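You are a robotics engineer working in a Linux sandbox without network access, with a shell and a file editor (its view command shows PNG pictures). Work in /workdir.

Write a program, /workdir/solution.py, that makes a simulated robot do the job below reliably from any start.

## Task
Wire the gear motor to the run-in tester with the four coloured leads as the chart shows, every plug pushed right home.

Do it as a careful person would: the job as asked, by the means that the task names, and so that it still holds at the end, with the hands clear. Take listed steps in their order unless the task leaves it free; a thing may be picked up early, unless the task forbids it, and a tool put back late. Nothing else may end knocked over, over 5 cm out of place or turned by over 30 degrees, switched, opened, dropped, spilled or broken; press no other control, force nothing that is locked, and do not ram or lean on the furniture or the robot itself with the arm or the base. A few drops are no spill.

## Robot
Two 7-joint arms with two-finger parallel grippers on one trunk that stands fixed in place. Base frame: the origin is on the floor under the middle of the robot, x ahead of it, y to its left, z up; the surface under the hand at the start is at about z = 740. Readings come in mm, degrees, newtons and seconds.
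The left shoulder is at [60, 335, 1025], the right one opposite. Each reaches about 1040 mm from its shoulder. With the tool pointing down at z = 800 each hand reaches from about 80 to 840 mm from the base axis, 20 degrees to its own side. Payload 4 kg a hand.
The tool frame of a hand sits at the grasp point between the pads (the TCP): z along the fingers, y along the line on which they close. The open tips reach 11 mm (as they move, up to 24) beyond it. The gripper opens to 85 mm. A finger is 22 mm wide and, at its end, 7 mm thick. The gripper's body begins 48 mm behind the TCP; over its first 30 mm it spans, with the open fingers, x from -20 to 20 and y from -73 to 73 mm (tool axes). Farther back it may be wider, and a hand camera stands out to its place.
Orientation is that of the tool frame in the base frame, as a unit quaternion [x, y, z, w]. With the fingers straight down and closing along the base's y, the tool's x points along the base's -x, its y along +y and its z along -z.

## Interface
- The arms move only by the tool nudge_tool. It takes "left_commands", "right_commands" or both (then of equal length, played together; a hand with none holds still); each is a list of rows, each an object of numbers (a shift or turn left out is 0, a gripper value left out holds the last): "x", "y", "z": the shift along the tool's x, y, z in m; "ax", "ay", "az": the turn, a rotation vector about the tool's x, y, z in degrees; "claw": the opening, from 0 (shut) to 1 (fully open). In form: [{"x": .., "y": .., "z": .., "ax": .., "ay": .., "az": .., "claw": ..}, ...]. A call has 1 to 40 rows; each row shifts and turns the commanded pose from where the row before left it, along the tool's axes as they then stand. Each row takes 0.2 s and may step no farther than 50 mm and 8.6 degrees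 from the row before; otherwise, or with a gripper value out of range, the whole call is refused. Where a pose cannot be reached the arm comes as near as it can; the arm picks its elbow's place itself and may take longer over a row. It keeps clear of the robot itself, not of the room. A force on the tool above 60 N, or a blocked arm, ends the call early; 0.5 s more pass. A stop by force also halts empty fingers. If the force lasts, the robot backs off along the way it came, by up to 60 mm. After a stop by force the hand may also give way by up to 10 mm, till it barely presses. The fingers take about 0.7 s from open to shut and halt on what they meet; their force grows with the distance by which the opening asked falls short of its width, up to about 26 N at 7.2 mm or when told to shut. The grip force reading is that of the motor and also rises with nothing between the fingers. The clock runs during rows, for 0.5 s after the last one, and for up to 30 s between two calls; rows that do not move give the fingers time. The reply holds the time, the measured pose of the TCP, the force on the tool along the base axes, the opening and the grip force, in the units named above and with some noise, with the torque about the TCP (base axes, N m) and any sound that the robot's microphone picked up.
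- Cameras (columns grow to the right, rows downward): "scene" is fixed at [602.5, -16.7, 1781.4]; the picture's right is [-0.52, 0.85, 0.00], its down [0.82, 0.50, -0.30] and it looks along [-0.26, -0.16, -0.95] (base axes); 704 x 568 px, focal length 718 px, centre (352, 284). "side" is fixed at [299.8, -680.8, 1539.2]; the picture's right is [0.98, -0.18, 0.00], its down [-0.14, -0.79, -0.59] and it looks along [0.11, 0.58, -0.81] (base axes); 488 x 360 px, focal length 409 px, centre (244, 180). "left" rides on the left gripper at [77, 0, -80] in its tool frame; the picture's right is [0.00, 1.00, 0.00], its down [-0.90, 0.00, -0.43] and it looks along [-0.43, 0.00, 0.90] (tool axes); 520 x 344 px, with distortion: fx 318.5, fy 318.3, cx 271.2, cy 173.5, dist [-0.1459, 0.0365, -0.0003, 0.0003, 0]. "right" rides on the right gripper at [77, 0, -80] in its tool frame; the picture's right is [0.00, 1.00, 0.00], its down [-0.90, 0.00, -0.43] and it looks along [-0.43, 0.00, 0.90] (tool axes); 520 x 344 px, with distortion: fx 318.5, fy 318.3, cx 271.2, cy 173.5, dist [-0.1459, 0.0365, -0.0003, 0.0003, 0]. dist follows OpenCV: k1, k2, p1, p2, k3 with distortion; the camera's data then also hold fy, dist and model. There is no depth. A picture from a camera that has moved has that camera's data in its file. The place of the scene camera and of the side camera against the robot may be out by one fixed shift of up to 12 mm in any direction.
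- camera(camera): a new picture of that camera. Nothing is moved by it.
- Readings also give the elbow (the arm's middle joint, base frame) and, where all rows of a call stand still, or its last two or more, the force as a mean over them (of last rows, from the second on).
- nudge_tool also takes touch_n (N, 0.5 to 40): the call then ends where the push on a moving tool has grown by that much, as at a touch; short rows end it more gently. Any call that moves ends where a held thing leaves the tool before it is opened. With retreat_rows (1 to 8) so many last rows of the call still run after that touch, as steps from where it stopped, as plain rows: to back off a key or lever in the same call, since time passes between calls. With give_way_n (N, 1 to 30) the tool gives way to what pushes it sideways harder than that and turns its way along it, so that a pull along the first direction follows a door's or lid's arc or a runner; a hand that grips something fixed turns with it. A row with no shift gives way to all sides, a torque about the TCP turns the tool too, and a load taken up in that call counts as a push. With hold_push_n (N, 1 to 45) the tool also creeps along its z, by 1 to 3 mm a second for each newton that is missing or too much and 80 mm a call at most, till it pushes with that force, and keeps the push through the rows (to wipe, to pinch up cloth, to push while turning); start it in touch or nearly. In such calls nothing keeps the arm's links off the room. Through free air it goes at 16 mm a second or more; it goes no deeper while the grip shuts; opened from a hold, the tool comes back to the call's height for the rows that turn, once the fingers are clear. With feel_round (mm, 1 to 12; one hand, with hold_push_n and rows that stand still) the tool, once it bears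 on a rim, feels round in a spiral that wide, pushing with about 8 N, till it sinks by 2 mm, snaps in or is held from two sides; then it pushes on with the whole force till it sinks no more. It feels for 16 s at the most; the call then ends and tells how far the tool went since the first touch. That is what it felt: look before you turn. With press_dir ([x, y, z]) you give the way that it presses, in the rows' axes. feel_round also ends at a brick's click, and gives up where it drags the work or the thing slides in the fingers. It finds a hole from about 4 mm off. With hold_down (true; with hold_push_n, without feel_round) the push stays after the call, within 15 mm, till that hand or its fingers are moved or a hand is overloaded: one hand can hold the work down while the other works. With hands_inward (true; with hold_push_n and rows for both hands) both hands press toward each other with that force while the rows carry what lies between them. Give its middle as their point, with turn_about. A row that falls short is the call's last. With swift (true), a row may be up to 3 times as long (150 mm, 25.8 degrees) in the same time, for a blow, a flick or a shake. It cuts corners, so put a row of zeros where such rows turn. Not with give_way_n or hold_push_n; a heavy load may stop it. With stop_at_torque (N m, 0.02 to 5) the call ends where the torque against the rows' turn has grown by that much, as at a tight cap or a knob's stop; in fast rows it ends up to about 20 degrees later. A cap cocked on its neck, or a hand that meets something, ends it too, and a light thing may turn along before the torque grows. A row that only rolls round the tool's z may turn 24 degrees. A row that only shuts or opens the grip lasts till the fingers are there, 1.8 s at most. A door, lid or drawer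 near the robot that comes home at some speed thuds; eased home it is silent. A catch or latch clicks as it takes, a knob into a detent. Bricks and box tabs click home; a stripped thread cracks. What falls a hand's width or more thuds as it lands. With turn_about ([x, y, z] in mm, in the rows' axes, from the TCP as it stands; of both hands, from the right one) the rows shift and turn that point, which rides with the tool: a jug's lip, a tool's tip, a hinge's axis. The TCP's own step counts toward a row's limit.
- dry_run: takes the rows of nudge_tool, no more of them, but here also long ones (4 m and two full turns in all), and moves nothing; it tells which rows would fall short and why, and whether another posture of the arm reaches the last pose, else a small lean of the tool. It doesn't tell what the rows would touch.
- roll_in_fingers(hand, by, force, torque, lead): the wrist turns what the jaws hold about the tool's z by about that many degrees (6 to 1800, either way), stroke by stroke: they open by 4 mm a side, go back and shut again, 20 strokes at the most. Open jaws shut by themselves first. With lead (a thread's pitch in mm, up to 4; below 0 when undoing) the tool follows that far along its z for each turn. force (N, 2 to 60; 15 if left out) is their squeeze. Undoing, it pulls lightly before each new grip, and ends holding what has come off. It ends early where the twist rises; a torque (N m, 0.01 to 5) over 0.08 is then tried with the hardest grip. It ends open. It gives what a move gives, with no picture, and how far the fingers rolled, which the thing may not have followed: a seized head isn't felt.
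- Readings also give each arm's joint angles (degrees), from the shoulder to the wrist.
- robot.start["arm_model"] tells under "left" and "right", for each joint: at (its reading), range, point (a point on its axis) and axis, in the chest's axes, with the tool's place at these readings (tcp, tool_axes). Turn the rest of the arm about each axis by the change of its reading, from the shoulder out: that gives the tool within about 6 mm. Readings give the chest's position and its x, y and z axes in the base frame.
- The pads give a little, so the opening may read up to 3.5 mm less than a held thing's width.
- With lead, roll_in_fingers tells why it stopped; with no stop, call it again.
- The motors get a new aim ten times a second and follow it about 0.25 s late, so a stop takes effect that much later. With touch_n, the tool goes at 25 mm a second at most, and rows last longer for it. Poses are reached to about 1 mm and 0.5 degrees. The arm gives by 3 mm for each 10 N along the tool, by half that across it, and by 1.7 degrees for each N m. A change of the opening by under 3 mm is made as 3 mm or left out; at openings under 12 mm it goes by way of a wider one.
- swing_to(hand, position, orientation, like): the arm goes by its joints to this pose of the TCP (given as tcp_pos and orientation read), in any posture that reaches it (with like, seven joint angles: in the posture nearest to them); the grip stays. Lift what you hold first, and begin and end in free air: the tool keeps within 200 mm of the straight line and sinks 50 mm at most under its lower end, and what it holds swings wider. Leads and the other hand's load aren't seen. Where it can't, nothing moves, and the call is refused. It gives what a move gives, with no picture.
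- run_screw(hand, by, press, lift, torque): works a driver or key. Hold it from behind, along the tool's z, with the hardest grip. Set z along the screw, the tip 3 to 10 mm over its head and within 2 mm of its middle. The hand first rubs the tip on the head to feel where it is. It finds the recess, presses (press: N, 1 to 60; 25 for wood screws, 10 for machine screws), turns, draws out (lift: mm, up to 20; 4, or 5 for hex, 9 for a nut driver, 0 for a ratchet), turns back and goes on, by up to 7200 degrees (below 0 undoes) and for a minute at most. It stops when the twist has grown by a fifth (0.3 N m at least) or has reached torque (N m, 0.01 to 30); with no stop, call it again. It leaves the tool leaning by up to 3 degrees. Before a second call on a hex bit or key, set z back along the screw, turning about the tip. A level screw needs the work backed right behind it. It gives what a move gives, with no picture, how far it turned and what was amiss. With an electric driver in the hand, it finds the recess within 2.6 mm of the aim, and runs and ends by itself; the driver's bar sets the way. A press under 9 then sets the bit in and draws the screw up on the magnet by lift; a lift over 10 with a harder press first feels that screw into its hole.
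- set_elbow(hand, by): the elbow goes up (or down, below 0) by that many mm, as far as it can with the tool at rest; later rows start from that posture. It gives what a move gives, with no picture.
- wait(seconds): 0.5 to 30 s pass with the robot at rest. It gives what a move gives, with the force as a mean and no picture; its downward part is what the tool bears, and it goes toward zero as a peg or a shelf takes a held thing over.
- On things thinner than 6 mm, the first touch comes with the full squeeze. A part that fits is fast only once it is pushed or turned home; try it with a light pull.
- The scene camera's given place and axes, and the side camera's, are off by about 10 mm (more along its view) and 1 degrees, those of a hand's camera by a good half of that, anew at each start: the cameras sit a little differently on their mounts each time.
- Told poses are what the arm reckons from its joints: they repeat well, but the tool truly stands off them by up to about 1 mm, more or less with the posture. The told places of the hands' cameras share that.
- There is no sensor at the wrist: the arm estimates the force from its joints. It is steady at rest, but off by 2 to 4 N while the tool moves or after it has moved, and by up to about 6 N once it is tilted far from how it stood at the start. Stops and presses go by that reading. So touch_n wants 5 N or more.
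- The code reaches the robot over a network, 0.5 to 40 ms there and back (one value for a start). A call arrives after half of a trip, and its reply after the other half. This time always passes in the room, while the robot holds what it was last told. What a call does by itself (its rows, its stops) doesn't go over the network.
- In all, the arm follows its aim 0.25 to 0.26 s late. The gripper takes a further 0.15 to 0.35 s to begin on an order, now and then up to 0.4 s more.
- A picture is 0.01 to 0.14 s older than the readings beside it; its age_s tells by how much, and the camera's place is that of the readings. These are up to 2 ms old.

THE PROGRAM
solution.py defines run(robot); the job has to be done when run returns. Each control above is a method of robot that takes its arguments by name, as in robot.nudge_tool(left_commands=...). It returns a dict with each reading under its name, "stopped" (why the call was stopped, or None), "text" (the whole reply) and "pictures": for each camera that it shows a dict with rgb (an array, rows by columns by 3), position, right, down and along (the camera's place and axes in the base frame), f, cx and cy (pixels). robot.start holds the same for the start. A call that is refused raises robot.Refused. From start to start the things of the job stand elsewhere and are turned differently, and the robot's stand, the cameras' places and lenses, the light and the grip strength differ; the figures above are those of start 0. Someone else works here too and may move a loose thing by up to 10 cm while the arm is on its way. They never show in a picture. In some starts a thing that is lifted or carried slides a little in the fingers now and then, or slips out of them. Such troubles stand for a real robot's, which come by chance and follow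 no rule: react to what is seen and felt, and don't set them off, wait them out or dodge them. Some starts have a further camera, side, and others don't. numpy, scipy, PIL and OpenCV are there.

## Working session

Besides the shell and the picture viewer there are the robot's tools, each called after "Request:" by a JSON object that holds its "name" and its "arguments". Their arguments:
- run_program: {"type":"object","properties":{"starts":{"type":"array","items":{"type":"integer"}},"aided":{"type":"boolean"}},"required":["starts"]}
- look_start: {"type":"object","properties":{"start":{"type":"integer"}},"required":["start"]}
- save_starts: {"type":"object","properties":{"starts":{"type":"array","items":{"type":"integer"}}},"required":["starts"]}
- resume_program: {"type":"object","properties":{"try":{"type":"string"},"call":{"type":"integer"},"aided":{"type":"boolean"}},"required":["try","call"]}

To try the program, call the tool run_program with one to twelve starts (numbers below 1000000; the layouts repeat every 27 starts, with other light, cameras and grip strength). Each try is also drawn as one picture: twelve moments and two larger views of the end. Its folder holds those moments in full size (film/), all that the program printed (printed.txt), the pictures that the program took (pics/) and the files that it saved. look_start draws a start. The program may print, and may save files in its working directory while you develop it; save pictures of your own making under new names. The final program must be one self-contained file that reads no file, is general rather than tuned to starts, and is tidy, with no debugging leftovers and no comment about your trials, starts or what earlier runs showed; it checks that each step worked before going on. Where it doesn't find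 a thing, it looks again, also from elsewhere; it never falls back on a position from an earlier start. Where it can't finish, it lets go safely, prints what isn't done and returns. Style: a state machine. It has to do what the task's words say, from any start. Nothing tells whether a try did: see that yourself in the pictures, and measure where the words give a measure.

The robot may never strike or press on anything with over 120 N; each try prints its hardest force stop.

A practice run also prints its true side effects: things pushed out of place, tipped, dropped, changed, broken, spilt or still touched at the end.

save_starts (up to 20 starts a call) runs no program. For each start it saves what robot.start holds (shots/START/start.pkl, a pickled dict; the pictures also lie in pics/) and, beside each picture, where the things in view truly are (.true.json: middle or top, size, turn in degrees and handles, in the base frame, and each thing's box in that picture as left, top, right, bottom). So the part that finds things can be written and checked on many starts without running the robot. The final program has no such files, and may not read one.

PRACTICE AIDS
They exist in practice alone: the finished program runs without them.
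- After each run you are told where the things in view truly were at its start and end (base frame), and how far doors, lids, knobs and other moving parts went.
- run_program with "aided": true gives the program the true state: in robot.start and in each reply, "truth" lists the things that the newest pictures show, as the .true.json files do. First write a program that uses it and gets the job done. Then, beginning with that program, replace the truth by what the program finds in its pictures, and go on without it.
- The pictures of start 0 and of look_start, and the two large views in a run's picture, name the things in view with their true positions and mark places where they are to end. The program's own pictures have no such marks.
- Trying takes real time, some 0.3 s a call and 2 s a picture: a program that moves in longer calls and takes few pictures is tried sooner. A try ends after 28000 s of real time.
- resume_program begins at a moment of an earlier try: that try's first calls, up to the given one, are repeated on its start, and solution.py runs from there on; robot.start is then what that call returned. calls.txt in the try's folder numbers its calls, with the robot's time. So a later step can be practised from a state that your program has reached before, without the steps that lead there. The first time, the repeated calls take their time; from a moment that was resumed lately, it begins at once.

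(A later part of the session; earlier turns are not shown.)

```bash
cd /workdir && wc -l src/*.py && cat src/10_head.py && cat src/55_seating.py
```

```text
  143 src/10_head.py
   60 src/20_view.py
   74 src/30_sockets.py
   45 src/35_bench.py
   50 src/40_colour.py
   80 src/42_chart.py
  166 src/45_leads.py
  113 src/50_grip.py
   28 src/55_seating.py
  153 src/60_rig.py
  129 src/70_plan.py
  495 src/80_job.py
 1536 total
"""Wire the gear motor to the run-in tester with the four leads, as the chart shows."""
import collections
import itertools
from dataclasses import dataclass

import cv2
import numpy as np
from scipy import ndimage
from scipy.optimize import least_squares, minimize
from scipy.sparse import coo_matrix
from scipy.sparse.csgraph import dijkstra
from scipy.spatial import cKDTree
from scipy.spatial.transform import Rotation

# Lengths are in mm, angles in degrees, forces in N.
UP = np.array([0.0, 0.0, 1.0])
TABLE_Z = 740.0

SOCKET_PITCH = 38.0
SOCKET_RADIUS = 8.5
PANEL_HEIGHT = {'tester': 69.5, 'motor': 128.0}
# The boxes that each unit and the plugs in it fill: ahead of, left of and above the bench under its sockets.
UNIT_BOXES = {'tester': [(-24, 97, -100, 100, 0, 70), (60, 97, -100, 100, 0, 112), (20, 52, -122, 122, 0, 6),
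                         (-7, 7, -64, 64, 70, 150)],
              'motor': [(-49, 80, -127, 126, 0, 7), (-37, 68, -60, 118, 0, 108), (-37, 68, -124, -55, 0, 107),
                        (-19, 49, -84, 84, 0, 128), (5, 27, -164, -120, 40, 70), (-7, 7, -64, 64, 128, 208)]}

COLOURS = ('brown', 'black', 'grey', 'green')
# The tints of an upright plug's shaded side, less those of white.
UPRIGHT_TINTS = {'brown': (-1.7, 0.1, -0.27), 'black': (-2.0, -0.37, 0.2),
                 'grey': (-1.25, -0.25, 0.16), 'green': (-1.6, -0.95, -0.08)}
# Places along a plug, from its middle toward the pin's tip.
PLUG_HALF, BODY_FRONT, BODY_REAR = 28.0, 12.0, -14.0
PIN_TIP = 26.0
PIN_LENGTH, PIN_ENTERED, PIN_SURELY_ENTERED = 16.0, 4.5, 7.0
OVERPUSH, HARDEST_PUSH = 9.5, 33.0
# A pushing arm spreads outward by this share of what it gives.
SPREAD = 0.35
BODY_EDGE = (11.5, 6.0)
PLUG_RADIUS, PIN_RADIUS = 7.0, 2.0

CAMERA_IN_TOOL = np.array([77.0, 0.0, -80.0])
CAMERA_AXES_IN_TOOL = np.array([[0, 1, 0], [-0.9026, 0, -0.4305], [-0.4305, 0, 0.9026]]).T
FULL_OPENING = 85.0
FINGER_TIP = 24.0
# A plug is taken with the hand laid back, so that the camera sees the pin while it goes into its socket.
PICK_TILT = 55.0
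FINGER_HALF_WIDTH = 11.0
GRIP_ALONG = -5.5
# The fingers go down nearly to the bench, or stay above a cable that lies beside the plug.
LOW_GRIP, HIGH_GRIP = 2.0, 5.5
GRIP_CENTRE = (-6.0, 2.5)
SHOULDER = np.array([60.0, 335.0, 1025.0])
WRIST_BEHIND_TOOL = 309.0
REACH = (255.0, 715.0)
NEAREST_SPOT = 290.0
TURNED_POSTURE = (-25, 20, -45, 80, -130, -30, -50)
REST_POSTURE = (-84, 28, -88, 95, -151, -84, -7)
# Turn to the hand's own side, tilt and distance of each look at a row of sockets.
CALIBRATION_VIEWS = ((0, 0, 240), (0, -30, 180), (45, -25, 170), (90, 0, 205),
                     (70, 25, 200), (0, 15, 180), (-30, -10, 170))
# Place to the left of the middle and distance of each look at the chart.
CHART_VIEWS = ((20, 420), (-70, 400), (130, 400), (-20, 330), (70, 330))
# Where the cameras stand to look over the leads: ahead of, left of and above the middle of the bench.
SURVEY_VIEWS = ((-145, 0, 340), (-190, 60, 380), (-100, -60, 380))
CLOSE_LOOK, WIDE_LOOK = 190, 280
# How well a shape must fit to be taken for a plug, and to be a plug beyond doubt.
LEAST_FIT, SURE_FIT = 0.5, 0.65
PICK_OPENING, RELEASE_OPENING = 27.0, 24.0
# The shutting jaws square up a plug that lies askew by this much.
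PICK_YAWS = (0, 8, -8, 16, -16, 24, -24, 32, -32)
# The way of a hand that hangs a lead over a spot and lays it out again: ahead, aside, up, turn outward, tilt, step.
# The free plug leaves the bench slowly, so that it doesn't swing.
HANGING_PATH = ((60, 200, 300, 150, 15, 25), (45, 20, 500, 205, 65, 25), (45, -35, 575, 215, 70, 4),
                (45, 20, 510, 205, 65, 12), (45, 160, 430, 170, 45, 25), (15, 350, 290, 110, 10, 25))
# The same for a hand that pulls a lead out from under others, counted from the middle of the bench.
PULLING_PATH = ((-110, 420, 45, 90, 35, 15), (-110, 570, 45, 90, 35, 15), (-90, 570, 400, 120, 10, 15))
# The ways to the sockets, with free hands and with a lead: before the socket, above the bench, tilt.
REACHING_PATH = ((105, 230, -10),)
CARRYING_PATH = ((105, 400, -10), (0, 400, -10), (45, 250, -25))
# The number of pushes after which a lead is begun anew, and of troubles after which the job is given up.
MOST_PUSHES, PATIENCE = 2, 30


def unit(vector):
    vector = np.asarray(vector, float)
    return vector / np.linalg.norm(vector, axis=-1, keepdims=True)


def heading(azimuth):
    return np.array([np.cos(np.radians(azimuth)), np.sin(np.radians(azimuth)), 0.0])


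def azimuth_of(direction, near=0.0):
    return near + (np.degrees(np.arctan2(direction[1], direction[0])) - near + 180) % 360 - 180


def angle_between(axes, other_axes):
    return np.degrees(Rotation.from_matrix(axes.T @ other_axes).magnitude())


def level_grid(low, high, z, step):
    x, y = np.meshgrid(np.arange(low[0], high[0], step), np.arange(low[1], high[1], step), indexing='ij')
    return np.stack([x, y, np.full_like(x, z)], -1)


@dataclass
class Pose:
    """A tool pose with the jaws level: the camera's side faces the azimuth, the fingers swing to it by the tilt."""
    point: np.ndarray
    azimuth: float
    tilt: float

    @property
    def axes(self):
        out, tilt = heading(self.azimuth), np.radians(self.tilt)
        x = out * np.cos(tilt) + UP * np.sin(tilt)
        z = out * np.sin(tilt) - UP * np.cos(tilt)
        return np.array([x, np.cross(z, x), z]).T

    @staticmethod
    def placing(tool_point, place, azimuth, tilt):
        """The pose that brings a point of the tool to a place."""
        turned = Pose(np.zeros(3), azimuth, tilt)
        return turned.shifted(place - turned.axes @ tool_point)

    @staticmethod
    def looking(place, distance, azimuth, tilt):
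        """The pose that shows a place in the part of the picture that the fingers leave free."""
        return Pose.placing(CAMERA_IN_TOOL + unit([-0.3, 0, 0.9]) * distance, np.asarray(place, float), azimuth, tilt)

    def shifted(self, shift):
        return Pose(self.point + shift, self.azimuth, self.tilt)

    def toward(self, other, share):
        return Pose(self.point + (other.point - self.point) * share,
                    self.azimuth + (other.azimuth - self.azimuth) * share,
                    self.tilt + (other.tilt - self.tilt) * share)

    def to_base(self, tool_points):
        return self.point + np.asarray(tool_points, float) @ self.axes.T


# ---------------------------------------------------------------- a plug in its socket

def upright_patch(view, socket, ahead, half_width, low, high):
    """Points of an upright rectangle that faces the camera from over a socket."""
    toward = unit((view.position - socket) * [1, 1, 0])
    across, up = np.meshgrid(np.arange(-half_width, half_width + 0.1, 0.5), np.arange(low, high + 0.1, 0.5))
    return socket + toward * ahead + across[..., None] * np.cross(UP, toward) + up[..., None] * UP


def bare_panel(view, socket):
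    """How much of the panel shows where the body of a plug would hide it."""
    image = tints(np.log(cv2.GaussianBlur(view.rgb, (0, 0), 0.6) + 10))
    panel = np.median(view.sample(upright_patch(view, socket, 13, 9, 0, 0), image), (0, 1))
    body = view.sample(upright_patch(view, socket, PLUG_RADIUS, 4.5, 8, 14), image)
    return np.all(np.abs(body - panel) < [0.2, 0.08, 0.08], -1).mean()


def bare_pin(view, socket):
    """How much a gilt pin stands out between a socket and the body of its plug."""
    strip = view.sample(upright_patch(view, socket, 0, 5, 1, 8), gilt_image(view))
    return (strip[:, 8:13].mean(1) - strip[:, [0, -1]].max(1)).max()


def is_home(view, socket):
    """Whether a plug stands in a socket with none of its pin showing, as seen from low down."""
    return bare_panel(view, socket) < 0.15 and bare_pin(view, socket) < 0.048
```

```bash
cd /workdir && cat src/80_job.py
```

```text
# ---------------------------------------------------------------- the job

Option = collections.namedtuple('Option', 'cost state colour hand near far buried')
Sighting = collections.namedtuple('Sighting', 'plug clutter')


class Job:
    """A state machine: each state is a method that returns the next one."""

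    def __init__(self, robot):
        self.rig = Rig(robot)
        self.hands = self.left, self.right = self.rig.hands
        self.bench = self.top = self.wiring = None
        self.leads, self.carried, self.snapped, self.wired = {}, set(), set(), set()
        self.colour = self.first = self.near = self.far = self.buried = None
        self.failures, self.pushes = collections.Counter(), collections.Counter()
        self.patience = PATIENCE
        self.trouble = self.troubled_state = None

    # ---- getting to know the bench

    def turn_wrists(self):
        """Take the posture in which the wrists can turn through all the poses of the job."""
        poses = {hand: Pose(np.array([710.0, hand.side * 330 + 50, 1250]), 192, -60) for hand in self.hands}
        self.rig.go(poses)
        for hand in self.hands:
            self.rig.swing(hand, poses[hand], TURNED_POSTURE)
        return self.find_units

    def find_units(self):
        rows = {}
        for x, y in (500, -75), (420, -155), (580, 5), (420, 5), (580, -155):
            self.rig.go({hand: Pose.looking([x, y + hand.side * 170, TABLE_Z + 100], 330, 180, -5)
                         for hand in self.hands}, pause=1)
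            for hand in self.hands:
                for row in find_socket_rows(self.rig.look(hand)):
                    rows.setdefault(self.left if row[0, 2] < TABLE_Z + 98 else self.right, row)
            if len(rows) == 2:
                break
        else:
            raise Trouble('the tester or the motor does not show')
        aside = {hand: Pose(np.array([380, rows[hand][:, 1].mean() + hand.side * 220, TABLE_Z + 310]), 180, 0)
                 for hand in self.hands}
        self.rig.go(aside)
        for hand, kind in zip(self.hands, ('tester', 'motor')):
            hand.unit = self.measure_unit(hand, kind, rows[hand])
            self.rig.go({hand: aside[hand]})
        self.bench = Bench(self.left.unit, self.right.unit)
        return self.read_chart

    def measure_unit(self, hand, kind, rough_row):
        """Look at a row of sockets from all round, which gives its place and the camera's mounting error."""
        middle, sightings = rough_row.mean(0), []
        farther = 12 * (self.failures[self.find_units] % 4)
        for outward, tilt, distance in CALIBRATION_VIEWS:
            pose = Pose.looking(middle, distance + farther, hand.facing(outward), tilt)
            if not (hand.reaches(pose) and self.rig.move({hand: pose}, pause=1)):
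                continue
            view = self.rig.look(hand)
            for row in find_socket_rows(view):
                sockets = [measure_socket(view, place) for place in row]
                if np.linalg.norm(row.mean(0) - middle) < 50 and all(socket is not None for socket in sockets):
                    sightings.append((view, view.project(np.array(sockets))))
        if len(sightings) < 4:
            raise Trouble(f'the sockets of the {kind} show in too few pictures')
        row, hand.mount, misfit = calibrate(sightings, rough_row)
        if misfit > 1.0:
            raise Trouble(f'the pictures of the {kind} do not agree')
        return Unit(kind, row, socket_labels(sightings[0][0], row))

    def read_chart(self):
        """Match the names on the chart, which stands behind the units, with those at the sockets."""
        sheet = self.bench.place(240, 0, 150)
        for left, distance in CHART_VIEWS:
            hand = self.left if left > 0 else self.right
            self.rig.go({hand: Pose.looking(sheet + [0, left, 0], distance, 180, -42)}, pause=1)
            self.wiring = read_wiring(self.rig.look(hand), sheet, [each.labels for each in self.bench.units])
            self.rest([hand])
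            if self.wiring:
                return self.survey
        raise Trouble('the chart is not legible')

    def survey(self):
        """Find the leads that are still to be wired; a plug that shows from nowhere may be standing in its socket."""
        self.rest(self.hands)
        if len(self.wired) == len(COLOURS):
            return self.inspect_all
        most = -1
        for view in np.roll(SURVEY_VIEWS, -self.failures[self.choose], axis=0):
            top = self.look_over(*view)
            leads = {lead.colour: lead for lead in map(top.lead, COLOURS)
                     if lead and (lead.colour not in self.wired or lead.plugs[0].fit > SURE_FIT)}
            self.wired.difference_update(leads)
            count = sum(len(lead.plugs) for lead in leads.values())
            if count > most:
                most, self.top, self.leads = count, top, leads
            if most == 2 * (len(COLOURS) - len(self.wired)):
                return self.choose
        lying = [lead.colour for lead in self.leads.values() if len(lead.plugs) == 2]
        self.colour = min(self.carried.difference(self.wired, lying), default=None)
        return self.take_again if self.colour else self.choose

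    def choose(self):
        """Settle on the lead, the plug and the hand to go on with."""
        options = [option for lead in self.leads.values() for option in self.options(lead)]
        if not options:
            raise Trouble('no plug shows that a hand could take')
        choice = min(options, key=lambda option: option.cost + 200 * self.failures[option.colour, option.hand])
        _, state, self.colour, self.first, self.near, self.far, self.buried = choice
        self.rest([self.partner(self.first)])
        return state

    def options(self, lead):
        """The ways to begin on a lead; the cheapest takes both plugs of one that has no other lying on it."""
        others = self.others(lead.colour)
        clutter, under = Clutter.of(others), self.top.buried(lead, others)
        buried = under.any()
        for hand, (near, order) in itertools.product(self.hands, zip(lead.plugs, (1, -1))):
            far = next((plug for plug in lead.plugs if plug is not near), None)
            if not (far and not buried and hand.side * (near.middle - far.middle)[1] > 380
                    and self.bench.grasp(self.partner(hand), far, clutter)):
                far = None
            cost = buried * (450 - under[::order].argmax() / 3) - clutter.room(near) / 10
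            if self.bench.grasp(hand, near, clutter):
                yield Option(cost + (0 if far else 100), self.take_first, lead.colour, hand, near, far, buried)
            elif self.bench.upright_grasp(hand, near, clutter):
                cost += 350 - hand.side * near.middle[1] / 10
                yield Option(cost, self.shift_plug, lead.colour, hand, near, None, buried)

    # ---- taking up a lead

    def shift_plug(self):
        """Move a plug that lies awkwardly to where it can be taken properly."""
        hand, clutter = self.first, self.clutter()
        taker = self.left if heading(self.near.azimuth)[1] > 0 else self.right
        pose = self.bench.upright_grasp(hand, self.near, clutter)
        goal = self.bench.better_place(hand, pose, self.near, taker, clutter)
        if not goal:
            raise Trouble(f'there is no better place for the {self.colour} plug')
        self.rig.go({hand: self.bench.above(pose)})
        self.rig.go({hand: pose.shifted(UP * (hand.pose.point[2] - pose.point[2]))}, opening=PICK_OPENING)
        self.shut_on_plug(hand, pose)
        self.rig.go({hand: pose.shifted(UP * 30)}, step=15)
        self.rig.go({hand: hand.pose.shifted([goal.point[0] - pose.point[0], 0, 0])}, step=20)
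        self.set_down(hand, goal)
        self.failures[self.colour, hand] += 1
        self.patience -= 1
        return self.survey if self.patience > 0 else self.finish

    def take_first(self):
        self.take_plug(self.first, self.near, leeway=25)
        if self.far:
            return self.take_second
        return self.pull_free if self.buried or self.failures[self.colour] > 1 else self.draw_out

    def pull_free(self):
        """Pull the lead out lengthwise and low; lifted, it would take along whatever lies across it."""
        self.follow(self.first, self.bench.middle, PULLING_PATH)
        return self.draw_out

    def draw_out(self):
        """Lift the lead by one plug until it hangs free, then lay the other plug where it can be taken."""
        hand, second = self.first, self.partner(self.first)
        self.far = self.bench.free_spot(second, hand.side * np.array([-60, -30, 0]), self.clutter())
        self.rig.go({hand: self.bench.above(hand.pose)}, step=25)
        self.follow(hand, self.far.middle - [0, hand.side * 30, PLUG_RADIUS], HANGING_PATH)
        return self.take_second

    def take_second(self):
        self.hold_aside(self.first, self.far, 465)
        self.take_plug(self.partner(self.first), self.far)
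        return self.carry

    # ---- plugging it in

    def carry(self):
        """Lift the cable high over the units, so that it comes to lie behind the sockets and not across them."""
        self.pushes.clear()
        self.snapped -= {(self.colour, hand) for hand in self.hands}
        self.carried.add(self.colour)
        sockets = self.sockets(self.colour)
        self.approach(sockets, CARRYING_PATH)
        self.rig.go({hand: hand.over(socket, 25) for hand, socket in sockets.items()}, step=25, pause=1)
        return self.find_holes

    def find_holes(self):
        for hand, socket in self.sockets(self.colour).items():
            self.find_hole(hand, socket)
        return self.push_home

    def push_home(self):
        self.pushes[self.colour] += 1
        if self.pushes[self.colour] > MOST_PUSHES:
            stuck = next((hand for hand in self.hands if (self.colour, hand) not in self.snapped), None)
            raise Trouble(f'the {self.colour} lead does not go home', stuck)
        for hand, socket in self.sockets(self.colour).items():
            self.push_in(hand, socket)
        self.release(self.hands)
        return self.inspect

    def inspect(self):
        views = {hand: self.rig.look(hand) for hand in self.hands}
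        if not self.is_finished(self.colour, views):
            return self.take_again
        self.wired.add(self.colour)
        return self.survey

    def inspect_all(self):
        """Come back with free hands and see that every plug is still home."""
        middles = {hand: hand.unit.middle for hand in self.hands}
        self.approach(middles, opening=RELEASE_OPENING)
        self.rig.go({hand: withdrawn(seated_pose(middle + UP * 10, hand.pose.azimuth))
                     for hand, middle in middles.items()}, pause=1)
        views = {hand: self.rig.look(hand) for hand in self.hands}
        self.colour = next((colour for colour in COLOURS if not self.is_finished(colour, views)), None)
        return self.take_again if self.colour else self.finish

    def take_again(self):
        """Take hold of the standing plugs of a lead that isn't home, which sets them straight in the fingers."""
        self.wired.discard(self.colour)
        self.carried.discard(self.colour)
        self.approach(self.sockets(self.colour), opening=RELEASE_OPENING)
        for hand, socket in self.sockets(self.colour).items():
            pose = seated_pose(socket + UP * 3, hand.pose.azimuth)
            self.rig.go({hand: withdrawn(pose)})
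            self.rig.go({hand: pose}, step=5, pause=1, touch_n=12)
            self.rig.set_jaws([hand], 0)
            hand.grip = NOMINAL_GRIP
        if not all(map(self.rig.holds_plug, self.hands)):
            raise Trouble(f'a {self.colour} plug is out of its socket')
        return self.push_home

    # ---- troubles and the end

    def recover(self, state, trouble):
        """The state to go on with after a trouble."""
        print('Trouble:', trouble)
        self.trouble, self.troubled_state = trouble, state
        self.failures.update([state, self.colour, (self.colour, self.first)])
        self.patience -= 1
        if state == self.finish and self.failures[state] > 2:
            return self.let_go
        if state == self.finish or self.patience <= 0:
            return self.finish
        return self.regroup if self.wiring else state

    def regroup(self):
        """Free the hands that have no proper hold and go on with what is left."""
        if self.troubled_state == self.regroup and all(map(self.rig.holds_plug, self.hands)):
            self.release([min(self.hands, key=lambda hand: hand.pose.point[2])])
        holders = self.holders()
        blamed, attempt = self.trouble.hand, self.failures[self.colour] % 3
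        if len(holders) == 1 and blamed not in holders and self.troubled_state == self.take_second and attempt == 1:
            return self.take_second
        self.lift(holders)
        if len(holders) == 2:
            loose = blamed or self.hands[attempt % 2]
            self.first, self.far = self.partner(loose), self.put_down(loose)
            return self.take_second
        if holders and blamed not in holders and attempt:
            self.first = holders[0]
            return self.draw_out
        if holders:
            self.put_down(holders[0])
        return self.survey

    def finish(self):
        """Lay down whatever is still held and take the hands clear."""
        if self.bench:
            holders = self.holders()
            self.lift(holders)
            for hand in holders:
                self.put_down(hand)
            self.rest(self.hands)
        return self.report

    def let_go(self):
        self.rig.set_jaws(self.hands, FULL_OPENING)
        return self.report

    def report(self):
        undone = [colour for colour in COLOURS if colour not in self.wired]
        if undone:
            print(f"Not done: these leads were not seen to be home at both ends: {', '.join(undone)}.")
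        else:
            print('All four leads are wired as the chart shows.')

    # ---- steps that the states are made of

    def partner(self, hand):
        return self.left if hand is self.right else self.right

    def others(self, colour):
        return [lead for lead in self.leads.values() if lead.colour != colour]

    def clutter(self):
        return Clutter.of(self.others(self.colour))

    def sockets(self, colour):
        return {hand: hand.unit.sockets[number] for hand, number in zip(self.hands, self.wiring[colour])}

    def rest(self, hands, opening=FULL_OPENING):
        """Put hands aside, with the elbows where the joints have most room."""
        poses = {hand: Pose(np.array([380.0, hand.side * 480, TABLE_Z + 320]), 180, 0) for hand in hands}
        self.rig.move({hand: self.bench.above(hand.pose) for hand in hands})
        self.rig.move(poses, opening=opening)
        for hand in hands:
            if np.abs(self.rig.reading(hand, 'joint angles') - REST_POSTURE).max() > 12:
                self.rig.swing(hand, poses[hand], REST_POSTURE)
            if hand.opening != opening:
                self.rig.set_jaws([hand], opening)

    def look_over(self, ahead, aside, up):
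        """The whole strip of bench in front of the units, from two pictures of each hand."""
        shots = []
        for spots in (330, -110), (110, -330):
            self.rig.go({hand: Pose.placing(CAMERA_IN_TOOL, self.bench.place(ahead, left + aside, up), 180, 13)
                         for hand, left in zip(self.hands, spots)}, pause=1)
            shots += [(self.rig.look(hand), hand.opening) for hand in self.hands]
        low, high = self.bench.place(-290, -560, 0), self.bench.place(60, 560, 0)
        return TopView(shots, self.bench.units, low, high, self.bench.z + 5)

    def look_for_plug(self, hand, aim, distance):
        """Look at the place where a plug should lie, as on the way to take it: that plug and its clutter, or None."""
        planned = self.bench.grasp(hand, aim, Clutter.of([]))
        pose = self.bench.close_look(hand, aim, planned.azimuth if planned else hand.facing(90), distance)
        self.rig.go({hand: pose.shifted(UP * max(self.bench.z + 220 - pose.point[2], 0))}, opening=PICK_OPENING)
        self.rig.go({hand: pose}, pause=1)
        top = TopView([(self.rig.look(hand), hand.opening)], self.bench.units,
                      aim.middle - 0.75 * distance, aim.middle + 0.75 * distance, self.bench.z + PLUG_RADIUS)
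        plug = min(top.plugs(self.colour), key=aim.distance, default=None)
        return plug and Sighting(plug, Clutter(*top.clutter(plug)))

    def sight_plug(self, hand, expected):
        """A plug as it lies now, seen from as close by as it shows."""
        for along, distance in (0, CLOSE_LOOK), (-70, WIDE_LOOK), (50, WIDE_LOOK):
            sighting = self.look_for_plug(hand, Plug(expected.at(along), expected.azimuth), distance)
            if not sighting:
                continue
            if distance == CLOSE_LOOK and expected.distance(sighting.plug) < 30:
                return sighting
            closer = self.look_for_plug(hand, sighting.plug, CLOSE_LOOK)
            if closer and sighting.plug.distance(closer.plug) < 30:
                return closer
            if sighting.plug.fit > SURE_FIT and not closer:
                return sighting
        raise Trouble(f'the {self.colour} plug is not where it lay')

    def take_plug(self, hand, expected, leeway=np.inf):
        plug, clutter = self.sight_plug(hand, expected)
        if expected.distance(plug) > leeway:
            raise Trouble(f'the {self.colour} lead has been moved')
        pose = self.bench.grasp(hand, plug, clutter)
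        if not pose:
            raise Trouble(f'the {self.colour} plug does not lie free')
        self.shut_on_plug(hand, pose)
        tip = plug.middle + heading(pose.azimuth) * PIN_TIP
        hand.grip = Grip((tip - hand.pose.point) @ hand.axes * [1, 0, 1], hand.pose.tilt)
        self.rig.go({hand: pose.shifted(UP * 50)}, step=20, pause=1)
        self.check_grip(hand)

    def shut_on_plug(self, hand, pose):
        self.rig.go({hand: pose.shifted(UP * 22)}, opening=PICK_OPENING, pause=1)
        self.rig.go({hand: pose}, step=4, pause=1, touch_n=9)
        self.rig.set_jaws([hand], 0)
        if not self.rig.holds_plug(hand):
            raise Trouble(f'the fingers missed the {self.colour} plug')

    def check_grip(self, hand):
        """See how the plug sits in the fingers."""
        view = self.rig.look(hand)
        grip = measure_grip(view, hand.grip)
        if not (grip and grip.is_firm() and self.rig.holds_plug(hand)):
            raise Trouble(f'the {hand.name} hand has no proper hold of the {self.colour} plug', hand)
        hand.grip = grip
        return view

    def follow(self, hand, origin, path):
        for ahead, aside, up, outward, tilt, step in path:
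            pose = Pose(origin + [ahead, hand.side * aside, up], hand.facing(outward), tilt)
            self.rig.go({hand: pose}, step=step, pause=2)

    def hold_aside(self, hand, far, span):
        """Hold one plug out of the other arm's way, with the cable slack."""
        place = np.array([self.bench.middle[0] - 110, far.middle[1] + hand.side * span, self.bench.z + 110])
        self.rig.go({hand: Pose(place, hand.facing(70), -10)}, step=30)

    def approach(self, places, path=REACHING_PATH, opening=None):
        """Bring both hands before places on their units."""
        azimuths = plugging_azimuths(places)
        for before, up, tilt in path:
            self.rig.go({hand: Pose(np.r_[(places[hand] + heading(azimuth) * before)[:2], self.bench.z + up], azimuth, tilt)
                         for hand, azimuth in azimuths.items()}, step=25, opening=opening)

    def find_hole(self, hand, place):
        """Lower the pin into its socket; if it lands beside the hole, feel for that."""
        for _ in range(3):
            view = self.check_grip(hand)
            if not may_be(self.colour, view, hand.grip):
                raise Trouble(f'the plug in the {hand.name} hand is not the {self.colour} one', hand)
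            socket = measure_socket(view, place)
            socket = place if socket is None else socket
            self.rig.go({hand: hand.over(socket, 5)}, step=10, pause=2)
            self.rig.move({hand: hand.over(socket, -10)}, step=1.0, touch_n=11)
            landing = hand.depth_in(socket)
            found = landing > PIN_SURELY_ENTERED or self.rig.feel_round(hand)
            entered = found and hand.depth_in(socket) > PIN_ENTERED and self.rig.holds_plug(hand)
            if self.note_snap(hand) or entered:
                return
            hand.grip = hand.grip.landed(landing)
            self.rig.go({hand: hand.pose.shifted(UP * 8)}, step=4)
            self.rig.go({hand: hand.over(socket, 25)}, step=10, pause=1)
        raise Trouble(f'the {self.colour} pin does not find its socket', hand)

    def push_in(self, hand, socket):
        """The arm is springy, so aiming beyond the seat gives a firm push; it grows until the plug snaps home."""
        push = -UP - SPREAD * unit(hand.stretch(hand.pose) * [1, 1, 0])
        aim = hand.pose.point
        for way in push * OVERPUSH - UP * np.clip(PIN_LENGTH - hand.depth_in(socket), 0, 12), push * 2, push * 2:
            aim = aim + way
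            self.rig.move({hand: hand.pose.shifted(way)}, step=2, pause=2)
            depth, snapped, stopped = hand.depth_in(socket), self.note_snap(hand), self.rig.reply['stopped']
            if snapped or stopped or self.rig.reading(hand, 'contact_force')[2] > HARDEST_PUSH:
                break
        if not stopped:
            self.rig.move({hand: hand.pose.shifted(hand.pose.point - aim)}, step=3)
        if depth < PIN_SURELY_ENTERED and not snapped:
            raise Trouble(f'the {self.colour} pin is not in its socket', hand)

    def note_snap(self, hand):
        """Whether the hand's last move made its plug snap home."""
        snapped = self.rig.heard('snap')
        if snapped:
            self.snapped.add((self.colour, hand))
        return snapped

    def is_finished(self, colour, views):
        """Whether both plugs of a lead were heard to snap and are seen to be home, or were just felt to be."""
        felt = self.pushes[colour] >= MOST_PUSHES
        return all((colour, hand) in self.snapped and (felt or is_home(views[hand], socket))
                   for hand, socket in self.sockets(colour).items())

    def set_down(self, hand, pose):
        self.rig.go({hand: pose.shifted(UP * 25)}, step=25)
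        self.rig.move({hand: pose}, step=4, touch_n=7)
        self.release([hand])

    def release(self, hands):
        """Open the fingers and draw them off whatever they were at."""
        self.rig.set_jaws(hands, RELEASE_OPENING)
        low = [hand for hand in hands if hand.pose.point[2] < self.bench.z + 70]
        self.rig.move({hand: hand.pose.shifted(UP * 25) if hand in low else withdrawn(hand.pose) for hand in hands},
                      step=15, pause=1)

    def holders(self):
        """The hands that hold a plug, once the others are put aside."""
        self.rig.wait(1.0)
        holders = [hand for hand in self.hands if self.rig.holds_plug(hand)]
        for hand in self.hands:
            if hand not in holders and hand.opening < FULL_OPENING:
                self.release([hand])
                self.rest([hand])
        return holders

    def lift(self, holders):
        """Draw held plugs up, out of their sockets if they are in any, and bring them in front of the units."""
        for hand in holders:
            self.rig.move({hand: hand.pose.shifted(UP * 35)}, step=6)
        if holders:
            self.rig.move({hand: self.bench.above(hand.pose) for hand in holders}, step=25)

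    def put_down(self, hand):
        """Lay a held plug on a free spot on the hand's own side; the plug as it then lies."""
        lefts = hand.side * np.clip(hand.side * self.bench.middle[1] + np.array([220, 260, 300]), 20, 400)
        spot = self.bench.free_spot(hand, lefts, self.clutter())
        pose = self.bench.pose_at(spot, spot.azimuth, PICK_TILT, HIGH_GRIP)
        if self.rig.holds_plug(self.partner(hand)):
            self.hold_aside(self.partner(hand), spot, 400)
        elif not self.rig.move({hand: self.bench.above(pose)}, step=25):
            self.rest([hand], 0)
        self.rig.go({hand: self.bench.above(pose)}, step=25)
        self.set_down(hand, pose)
        return spot


def run(robot):
    job = Job(robot)
    state = job.turn_wrists
    while state:
        try:
            state = state()
        except Trouble as trouble:
            state = job.recover(state, trouble)
        except robot.Refused as refusal:
            state = job.recover(state, Trouble(f'the robot refused a call ({refusal})'))
```

```bash
cd /workdir && cat src/60_rig.py && cat tmp/t101.py && cat dbg.py
```

```text
# ---------------------------------------------------------------- arms

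class Trouble(Exception):
    """A step did not work out; the hand is the one whose hold is to blame, if any."""

    def __init__(self, message, hand=None):
        super().__init__(message)
        self.hand = hand


class Hand:
    """One arm: what it was last told, its camera's mounting error, the unit it serves and the plug it holds."""

    def __init__(self, name, side):
        self.name, self.side = name, side
        self.pose = self.axes = None
        self.opening = FULL_OPENING
        self.mount = np.zeros(6)
        self.unit = self.grip = None

    def facing(self, outward):
        """The azimuth that turns the camera from the robot's trunk toward this hand's own side."""
        return 180.0 - self.side * outward

    @staticmethod
    def wrist(pose):
        return pose.to_base([0, 0, -WRIST_BEHIND_TOOL])

    def stretch(self, pose):
        """From the shoulder to the wrist."""
        return self.wrist(pose) - SHOULDER * [1, self.side, 1]

    def slack(self, pose):
        """How much nearer to the shoulder the wrist might be and still be lifted past it."""
        return np.linalg.norm(np.maximum(self.stretch(pose), [-np.inf, -np.inf, 0])) - REACH[0]

    def reaches(self, pose):
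        return self.slack(pose) > 0 and np.linalg.norm(self.stretch(pose)) < REACH[1]

    def over(self, place, height):
        """The pose that holds the plug upright with the end of its pin at a height over a place."""
        return Pose.placing(self.grip.at(PLUG_HALF), place + UP * height, self.pose.azimuth, self.grip.upright_tilt)

    def depth_in(self, socket):
        return socket[2] - (self.pose.point + self.axes @ self.grip.at(PLUG_HALF))[2]


class Rig:
    """Moves and pictures, in terms of poses in the base frame."""

    def __init__(self, robot):
        self.robot = robot
        self.reply = robot.start
        self.hands = [Hand('left', 1), Hand('right', -1)]
        for hand in self.hands:
            self.adopt(hand)

    def reading(self, hand, name):
        return np.array(self.reply[f'{hand.name}_{name}'], float)

    def measured(self, hand):
        return self.reading(hand, 'tcp_pos'), Rotation.from_quat(self.reading(hand, 'orientation')).as_matrix()

    def holds_plug(self, hand):
        return hand.opening == 0 and abs(self.reading(hand, 'finger_gap') - 2 * PLUG_RADIUS) < 2.5

    def heard(self, sound):
        return sound in str(self.reply.get('heard'))

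    def look(self, hand):
        picture = self.robot.camera(camera=hand.name)['pictures'][hand.name]
        return View(picture, self.reading(hand, 'tcp_pos'), hand.mount)

    def adopt(self, hand):
        """Take the measured pose as the one to go on from."""
        point, hand.axes = self.measured(hand)
        azimuth = azimuth_of(np.cross(UP, hand.axes[:, 1]), hand.pose.azimuth if hand.pose else 180.0)
        hand.pose = Pose(point, azimuth, np.degrees(np.arctan2(hand.axes[2, 0], -hand.axes[2, 2])))

    def move(self, goals, step=40.0, opening=None, pause=0, **options):
        """Take hands straight to their goals; True if they got there."""
        count = 1
        for hand, goal in goals.items():
            turn = np.hypot(goal.azimuth - hand.pose.azimuth, goal.tilt - hand.pose.tilt)
            count = max(count, int(np.ceil(max(np.linalg.norm(goal.point - hand.pose.point) / step, turn / 7.5))))
        levelling = max(int((angle_between(hand.axes, hand.pose.axes) + 6.5) / 7.5) for hand in goals)
        shares = np.r_[np.zeros(levelling), np.arange(1, count + 1) / count, np.ones(pause)]
        starts = {hand: hand.pose for hand in goals}
        far = any(np.linalg.norm(hand.wrist(goal) - hand.wrist(hand.pose)) > 60 for hand, goal in goals.items())
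        for first in range(0, len(shares), 40):
            commands = {}
            for hand, goal in goals.items():
                rows = [self.next_row(hand, starts[hand].toward(goal, share)) for share in shares[first:first + 40]]
                commands[f'{hand.name}_commands'] = rows
                if opening is not None:
                    rows[0]['claw'] = opening / FULL_OPENING
            blocked = far and not self.make_room(commands)
            if not blocked:
                self.reply = self.robot.nudge_tool(**commands, **options)
            for hand in goals:
                self.adopt(hand)
                hand.opening = hand.opening if blocked or opening is None else opening
            if blocked or self.reply['stopped']:
                return False
        return all(np.linalg.norm(hand.pose.point - goal.point) < 10 and angle_between(hand.axes, goal.axes) < 3
                   for hand, goal in goals.items())

    def make_room(self, commands):
        """Shift the elbows until the rows are in reach; False if that can't be done."""
        for by in -50, -60, 150, 0:
            verdict = self.robot.dry_run(**commands)['text']
            short = [hand for hand in self.hands if f'{hand.name} hand would fall short' in verdict]
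            if not short or not by:
                return not short
            for hand in short:
                self.reply = self.robot.set_elbow(hand=hand.name, by=by)

    def go(self, goals, **options):
        if not self.move(goals, **options):
            raise Trouble(f"a move fell short ({self.reply['stopped'] or 'out of reach'})")

    def feel_round(self, hand):
        """Rub a pin round on the panel until it is in its hole; True if it is."""
        self.reply = self.robot.nudge_tool(**{f'{hand.name}_commands': [{}] * 3}, feel_round=8, hold_push_n=11,
                                           press_dir=(hand.axes.T @ -UP).tolist())
        self.adopt(hand)
        return 'it sank' in str(self.reply['stopped'])

    def wait(self, seconds):
        self.reply = self.robot.wait(seconds=seconds)

    def set_jaws(self, hands, opening):
        rows = [{'claw': opening / FULL_OPENING}]
        self.reply = self.robot.nudge_tool(**{f'{hand.name}_commands': rows for hand in hands})
        for hand in hands:
            hand.opening = opening

    @staticmethod
    def next_row(hand, pose):
        """The row that takes a hand on to a near pose."""
        shift = hand.axes.T @ (pose.point - hand.pose.point) / 1000
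        turn = Rotation.from_matrix(hand.axes.T @ pose.axes).as_rotvec(degrees=True)
        turn *= 8.4 / max(np.linalg.norm(turn), 8.4)
        hand.pose, hand.axes = pose, hand.axes @ Rotation.from_rotvec(turn, degrees=True).as_matrix()
        return dict(zip(('x', 'y', 'z', 'ax', 'ay', 'az'), map(float, [*shift, *turn])))

    def swing(self, hand, goal, like):
        self.reply = self.robot.swing_to(hand=hand.name, position=goal.point.tolist(), like=list(like),
                                         orientation=Rotation.from_matrix(goal.axes).as_quat().tolist())
        hand.pose = goal
        self.adopt(hand)


import glob,re,sys
rows=[]; n=0
for p in sorted(glob.glob('runs/0[3-9]*_start*/trace.txt')):
    if int(p[5:8])<int(sys.argv[1]): continue
    T=open(p).read().split('\n')
    for i,l in enumerate(T):
        n+=l.startswith('  socket')
        if l.startswith('  feel_round'):
            mv=([x for x in T[i-4:i] if " mv " in x] or [None])[-1]
            if not mv or "depth_in" not in T[i-1]: continue
            land=float(T[i-1].split()[1])
            after=T[i+1].split()[1] if 'depth_in' in T[i+1] else '-'
            g=[x for x in T[i-7:i] if 'measure_grip' in x]
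            pitch=re.findall(r'[-\d.]+', g[-1].replace('np.float64',''))[-1] if g else ''
            went=re.search(r'first touch: ([^\]]*)',l)
            rows.append((land,'touch' if 'touch' in mv else '-', re.search(r'F \[([^\]]*)\]',mv).group(1).split()[-1], after, pitch, p[5:17], 'sank' if 'it sank' in l else 'NO', went and went.group(1)[:50]))
print(n)
for r in sorted(rows,key=lambda r:r[0]): print(*r)


# ---- development hooks
import pickle, io
np.set_printoptions(precision=1, suppress=True, linewidth=200)
_LOG = []; _TXT = []; _CUR = {'state': ''}
def say(*a):
    _TXT.append(' '.join(str(x) for x in a))
_move = Rig.move
def _mv(self, goals, *a, **k):
    ok = _move(self, goals, *a, **k)
    for h, g in goals.items():
        p, R = self.measured(h); e = np.linalg.norm(p - g.point); ea = angle_between(R, g.axes)
        say('  mv', h.name[0], self.reply['time'], g.point.round(1), round(g.azimuth), round(g.tilt), 'err %.1f %.1f' % (e, ea), 'q', self.reading(h, 'joint angles').round().astype(int).tolist(), 'F', self.reading(h, 'contact_force'), 'g', self.reading(h, 'finger_gap'), (self.reply['stopped'] or '')[:130].replace('the force on the tool changed by as much as was asked; the commanded pose now lies on the row', 'touch'), '' if ok else '!!!', self.reply.get('sound') or (self.reply.get('heard') and 'HEARD '+self.reply['heard']) or '')
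    return ok
Rig.move = _mv
def _look(self, hand):
    r = self.robot.camera(camera=hand.name); p = dict(r['pictures'][hand.name])
    _LOG.append(dict(state=_CUR['state'], hand=hand.name, pic=p, tcp=self.reading(hand, 'tcp_pos'), mount=hand.mount.copy(), opening=hand.opening, time=self.reply['time'], truth=r.get('truth'), grip=hand.grip and (hand.grip.tip.copy(), hand.grip.pitch)))
    say('  pic', len(_LOG) - 1, hand.name[0])
    return View(p, _LOG[-1]['tcp'], hand.mount)
Rig.look = _look
def _wrap(cls, name, show):
    f = getattr(cls, name) if not isinstance(cls, dict) else cls[name]
    def g(*a, **k):
        r = f(*a, **k); say(' ', name, show(r, *a)); return r
    if isinstance(cls, dict): cls[name] = g
    else: setattr(cls, name, g)
_wrap(globals(), 'measure_grip', lambda r, *a: r and (r.tip, round(r.pitch, 1)))
_wrap(globals(), 'calibrate', lambda r, s, *a: (len(s), r[0].mean(0), r[1], round(r[2], 2)))
_wrap(globals(), 'bare_panel', lambda r, *a: round(r, 2)); _wrap(globals(), 'bare_pin', lambda r, *a: round(r, 3)); _wrap(globals(), 'read_wiring', lambda r, *a: r)
_wrap(Rig, 'feel_round', lambda r, s, h: (s.reply['time'], h.pose, s.reply['stopped'], [l for l in s.reply['text'].split(chr(10)) if not l.startswith(('left', 'right', 'chest', 'time'))]))
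_wrap(Hand, 'depth_in', lambda r, *a: round(r, 1))
_wrap(TopView, 'clutter', lambda r, s, p: (p.middle, round(p.azimuth), round(p.fit, 2), 'cables', int(p.covers(r[0], -19, 4, 23).sum()), 'bodies', int(p.covers(r[1], -22, 5, 22).sum())))
_wrap(Rig, 'swing', lambda r, s, h, *a: (h.name, s.reply['time'], s.reading(h, 'joint angles').round().tolist()))
_wrap(Rig, 'set_jaws', lambda r, s, hs, o: (o, [float(s.reading(h, 'finger_gap')) for h in hs], s.reply['stopped'] or ''))
_wrap(Job, 'choose', lambda r, s: (r.__name__, s.colour, s.first.name, s.near.middle, s.far and s.far.middle, s.buried, {c: len(l.plugs) for c, l in s.leads.items()}))
class _Spy:
    def __init__(s, r): s._r = r
    def __getattr__(s, n):
        f = getattr(s._r, n)
        if not callable(f) or n == 'Refused': return f
        def g(**k):
            r = f(**k)
            if r.get('heard') and 'snap' not in r['heard']: say('  SOUND', n, r.get('time'), r['heard'])
            return r
        return g
    def dry_run(s, **k):
        r = s._r.dry_run(**k)
        if 'fall short' in r['text']: say('  DRY', r['text'][:260])
        return r
_ms = measure_socket
def measure_socket(v, p):
    r = _ms(v, p)
    if _CUR['state'] != 'find_units': say('  socket', None if r is None else r - p)
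    return r
def _snap(job):
    return dict(hands=[dict(mount=h.mount, unit=h.unit and (('tester', 'motor')[h is job.right], h.unit.sockets), grip=h.grip and (h.grip.tip.copy(), h.grip.pitch), opening=h.opening) for h in job.hands], wired=set(job.wired), wiring=job.wiring, time=job.rig.reply['time'],
                leads={c: ([(p.middle, p.azimuth) for p in l.plugs], l.cable) for c, l in job.leads.items()}, colour=job.colour, first=job.first and job.hands.index(job.first), near=job.near and (job.near.middle, job.near.azimuth), far=job.far and (job.far.middle, job.far.azimuth), buried=job.buried)
def _restore(job, s):
    for h, d in zip(job.hands, s['hands']):
        h.mount, h.opening = d['mount'], d['opening']; h.unit = d['unit'] and Unit(*d['unit'], None); h.grip = d['grip'] and Grip(*d['grip'])
    job.bench = Bench(job.left.unit, job.right.unit); job.wired, job.wiring = set(s['wired']), s['wiring']; job.carried = set(job.wired); job.snapped = set(itertools.product(job.wired, job.hands))
    job.leads = {c: Lead(c, [Plug(*p) for p in P], cab) for c, (P, cab) in s['leads'].items()}; job.colour = s['colour']; job.buried = s.get('buried')
    if s.get('near'): job.first, job.near, job.far = job.hands[s['first']], Plug(*s['near']), s['far'] and Plug(*s['far'])
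RESUME = None
PATIENCE = 10
def run(robot):
    job = Job(_Spy(robot)); state = job.turn_wrists; snaps = []; trail = []
    if RESUME:
        import base64
        s = pickle.loads(base64.b64decode(RESUME)); _restore(job, s); state = getattr(job, s['state'])
    try:
        while state:
            _CUR['state'] = state.__name__; snaps.append(dict(_snap(job), state=state.__name__))
            say('STATE', len(snaps) - 1, state.__name__, job.rig.reply['time'], job.colour)
            if state.__name__ not in ('turn_wrists', 'find_units', 'read_chart', 'survey', 'choose', 'carry', 'find_holes', 'push_home', 'take_second', 'inspect', 'inspect_all', 'finish', 'report', 'g', 'take_first', 'regroup'): trail.append(state.__name__ + ':' + str(job.colour))
            try:
                state = state()
            except (Trouble, robot.Refused) as trouble:
                say('TROUBLE', trouble); trail.append('[%.0fs]' % job.rig.reply['time'])
                state = job.recover(state, trouble if isinstance(trouble, Trouble) else Trouble(str(trouble)))
    finally:
        print(' '.join(trail), '| wired', len(job.wired), 't', job.rig.reply['time'])
        open('trace.txt', 'w').write('\n'.join(_TXT) + '\n')
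        pickle.dump((_LOG, snaps), open('log.pkl', 'wb'))
```

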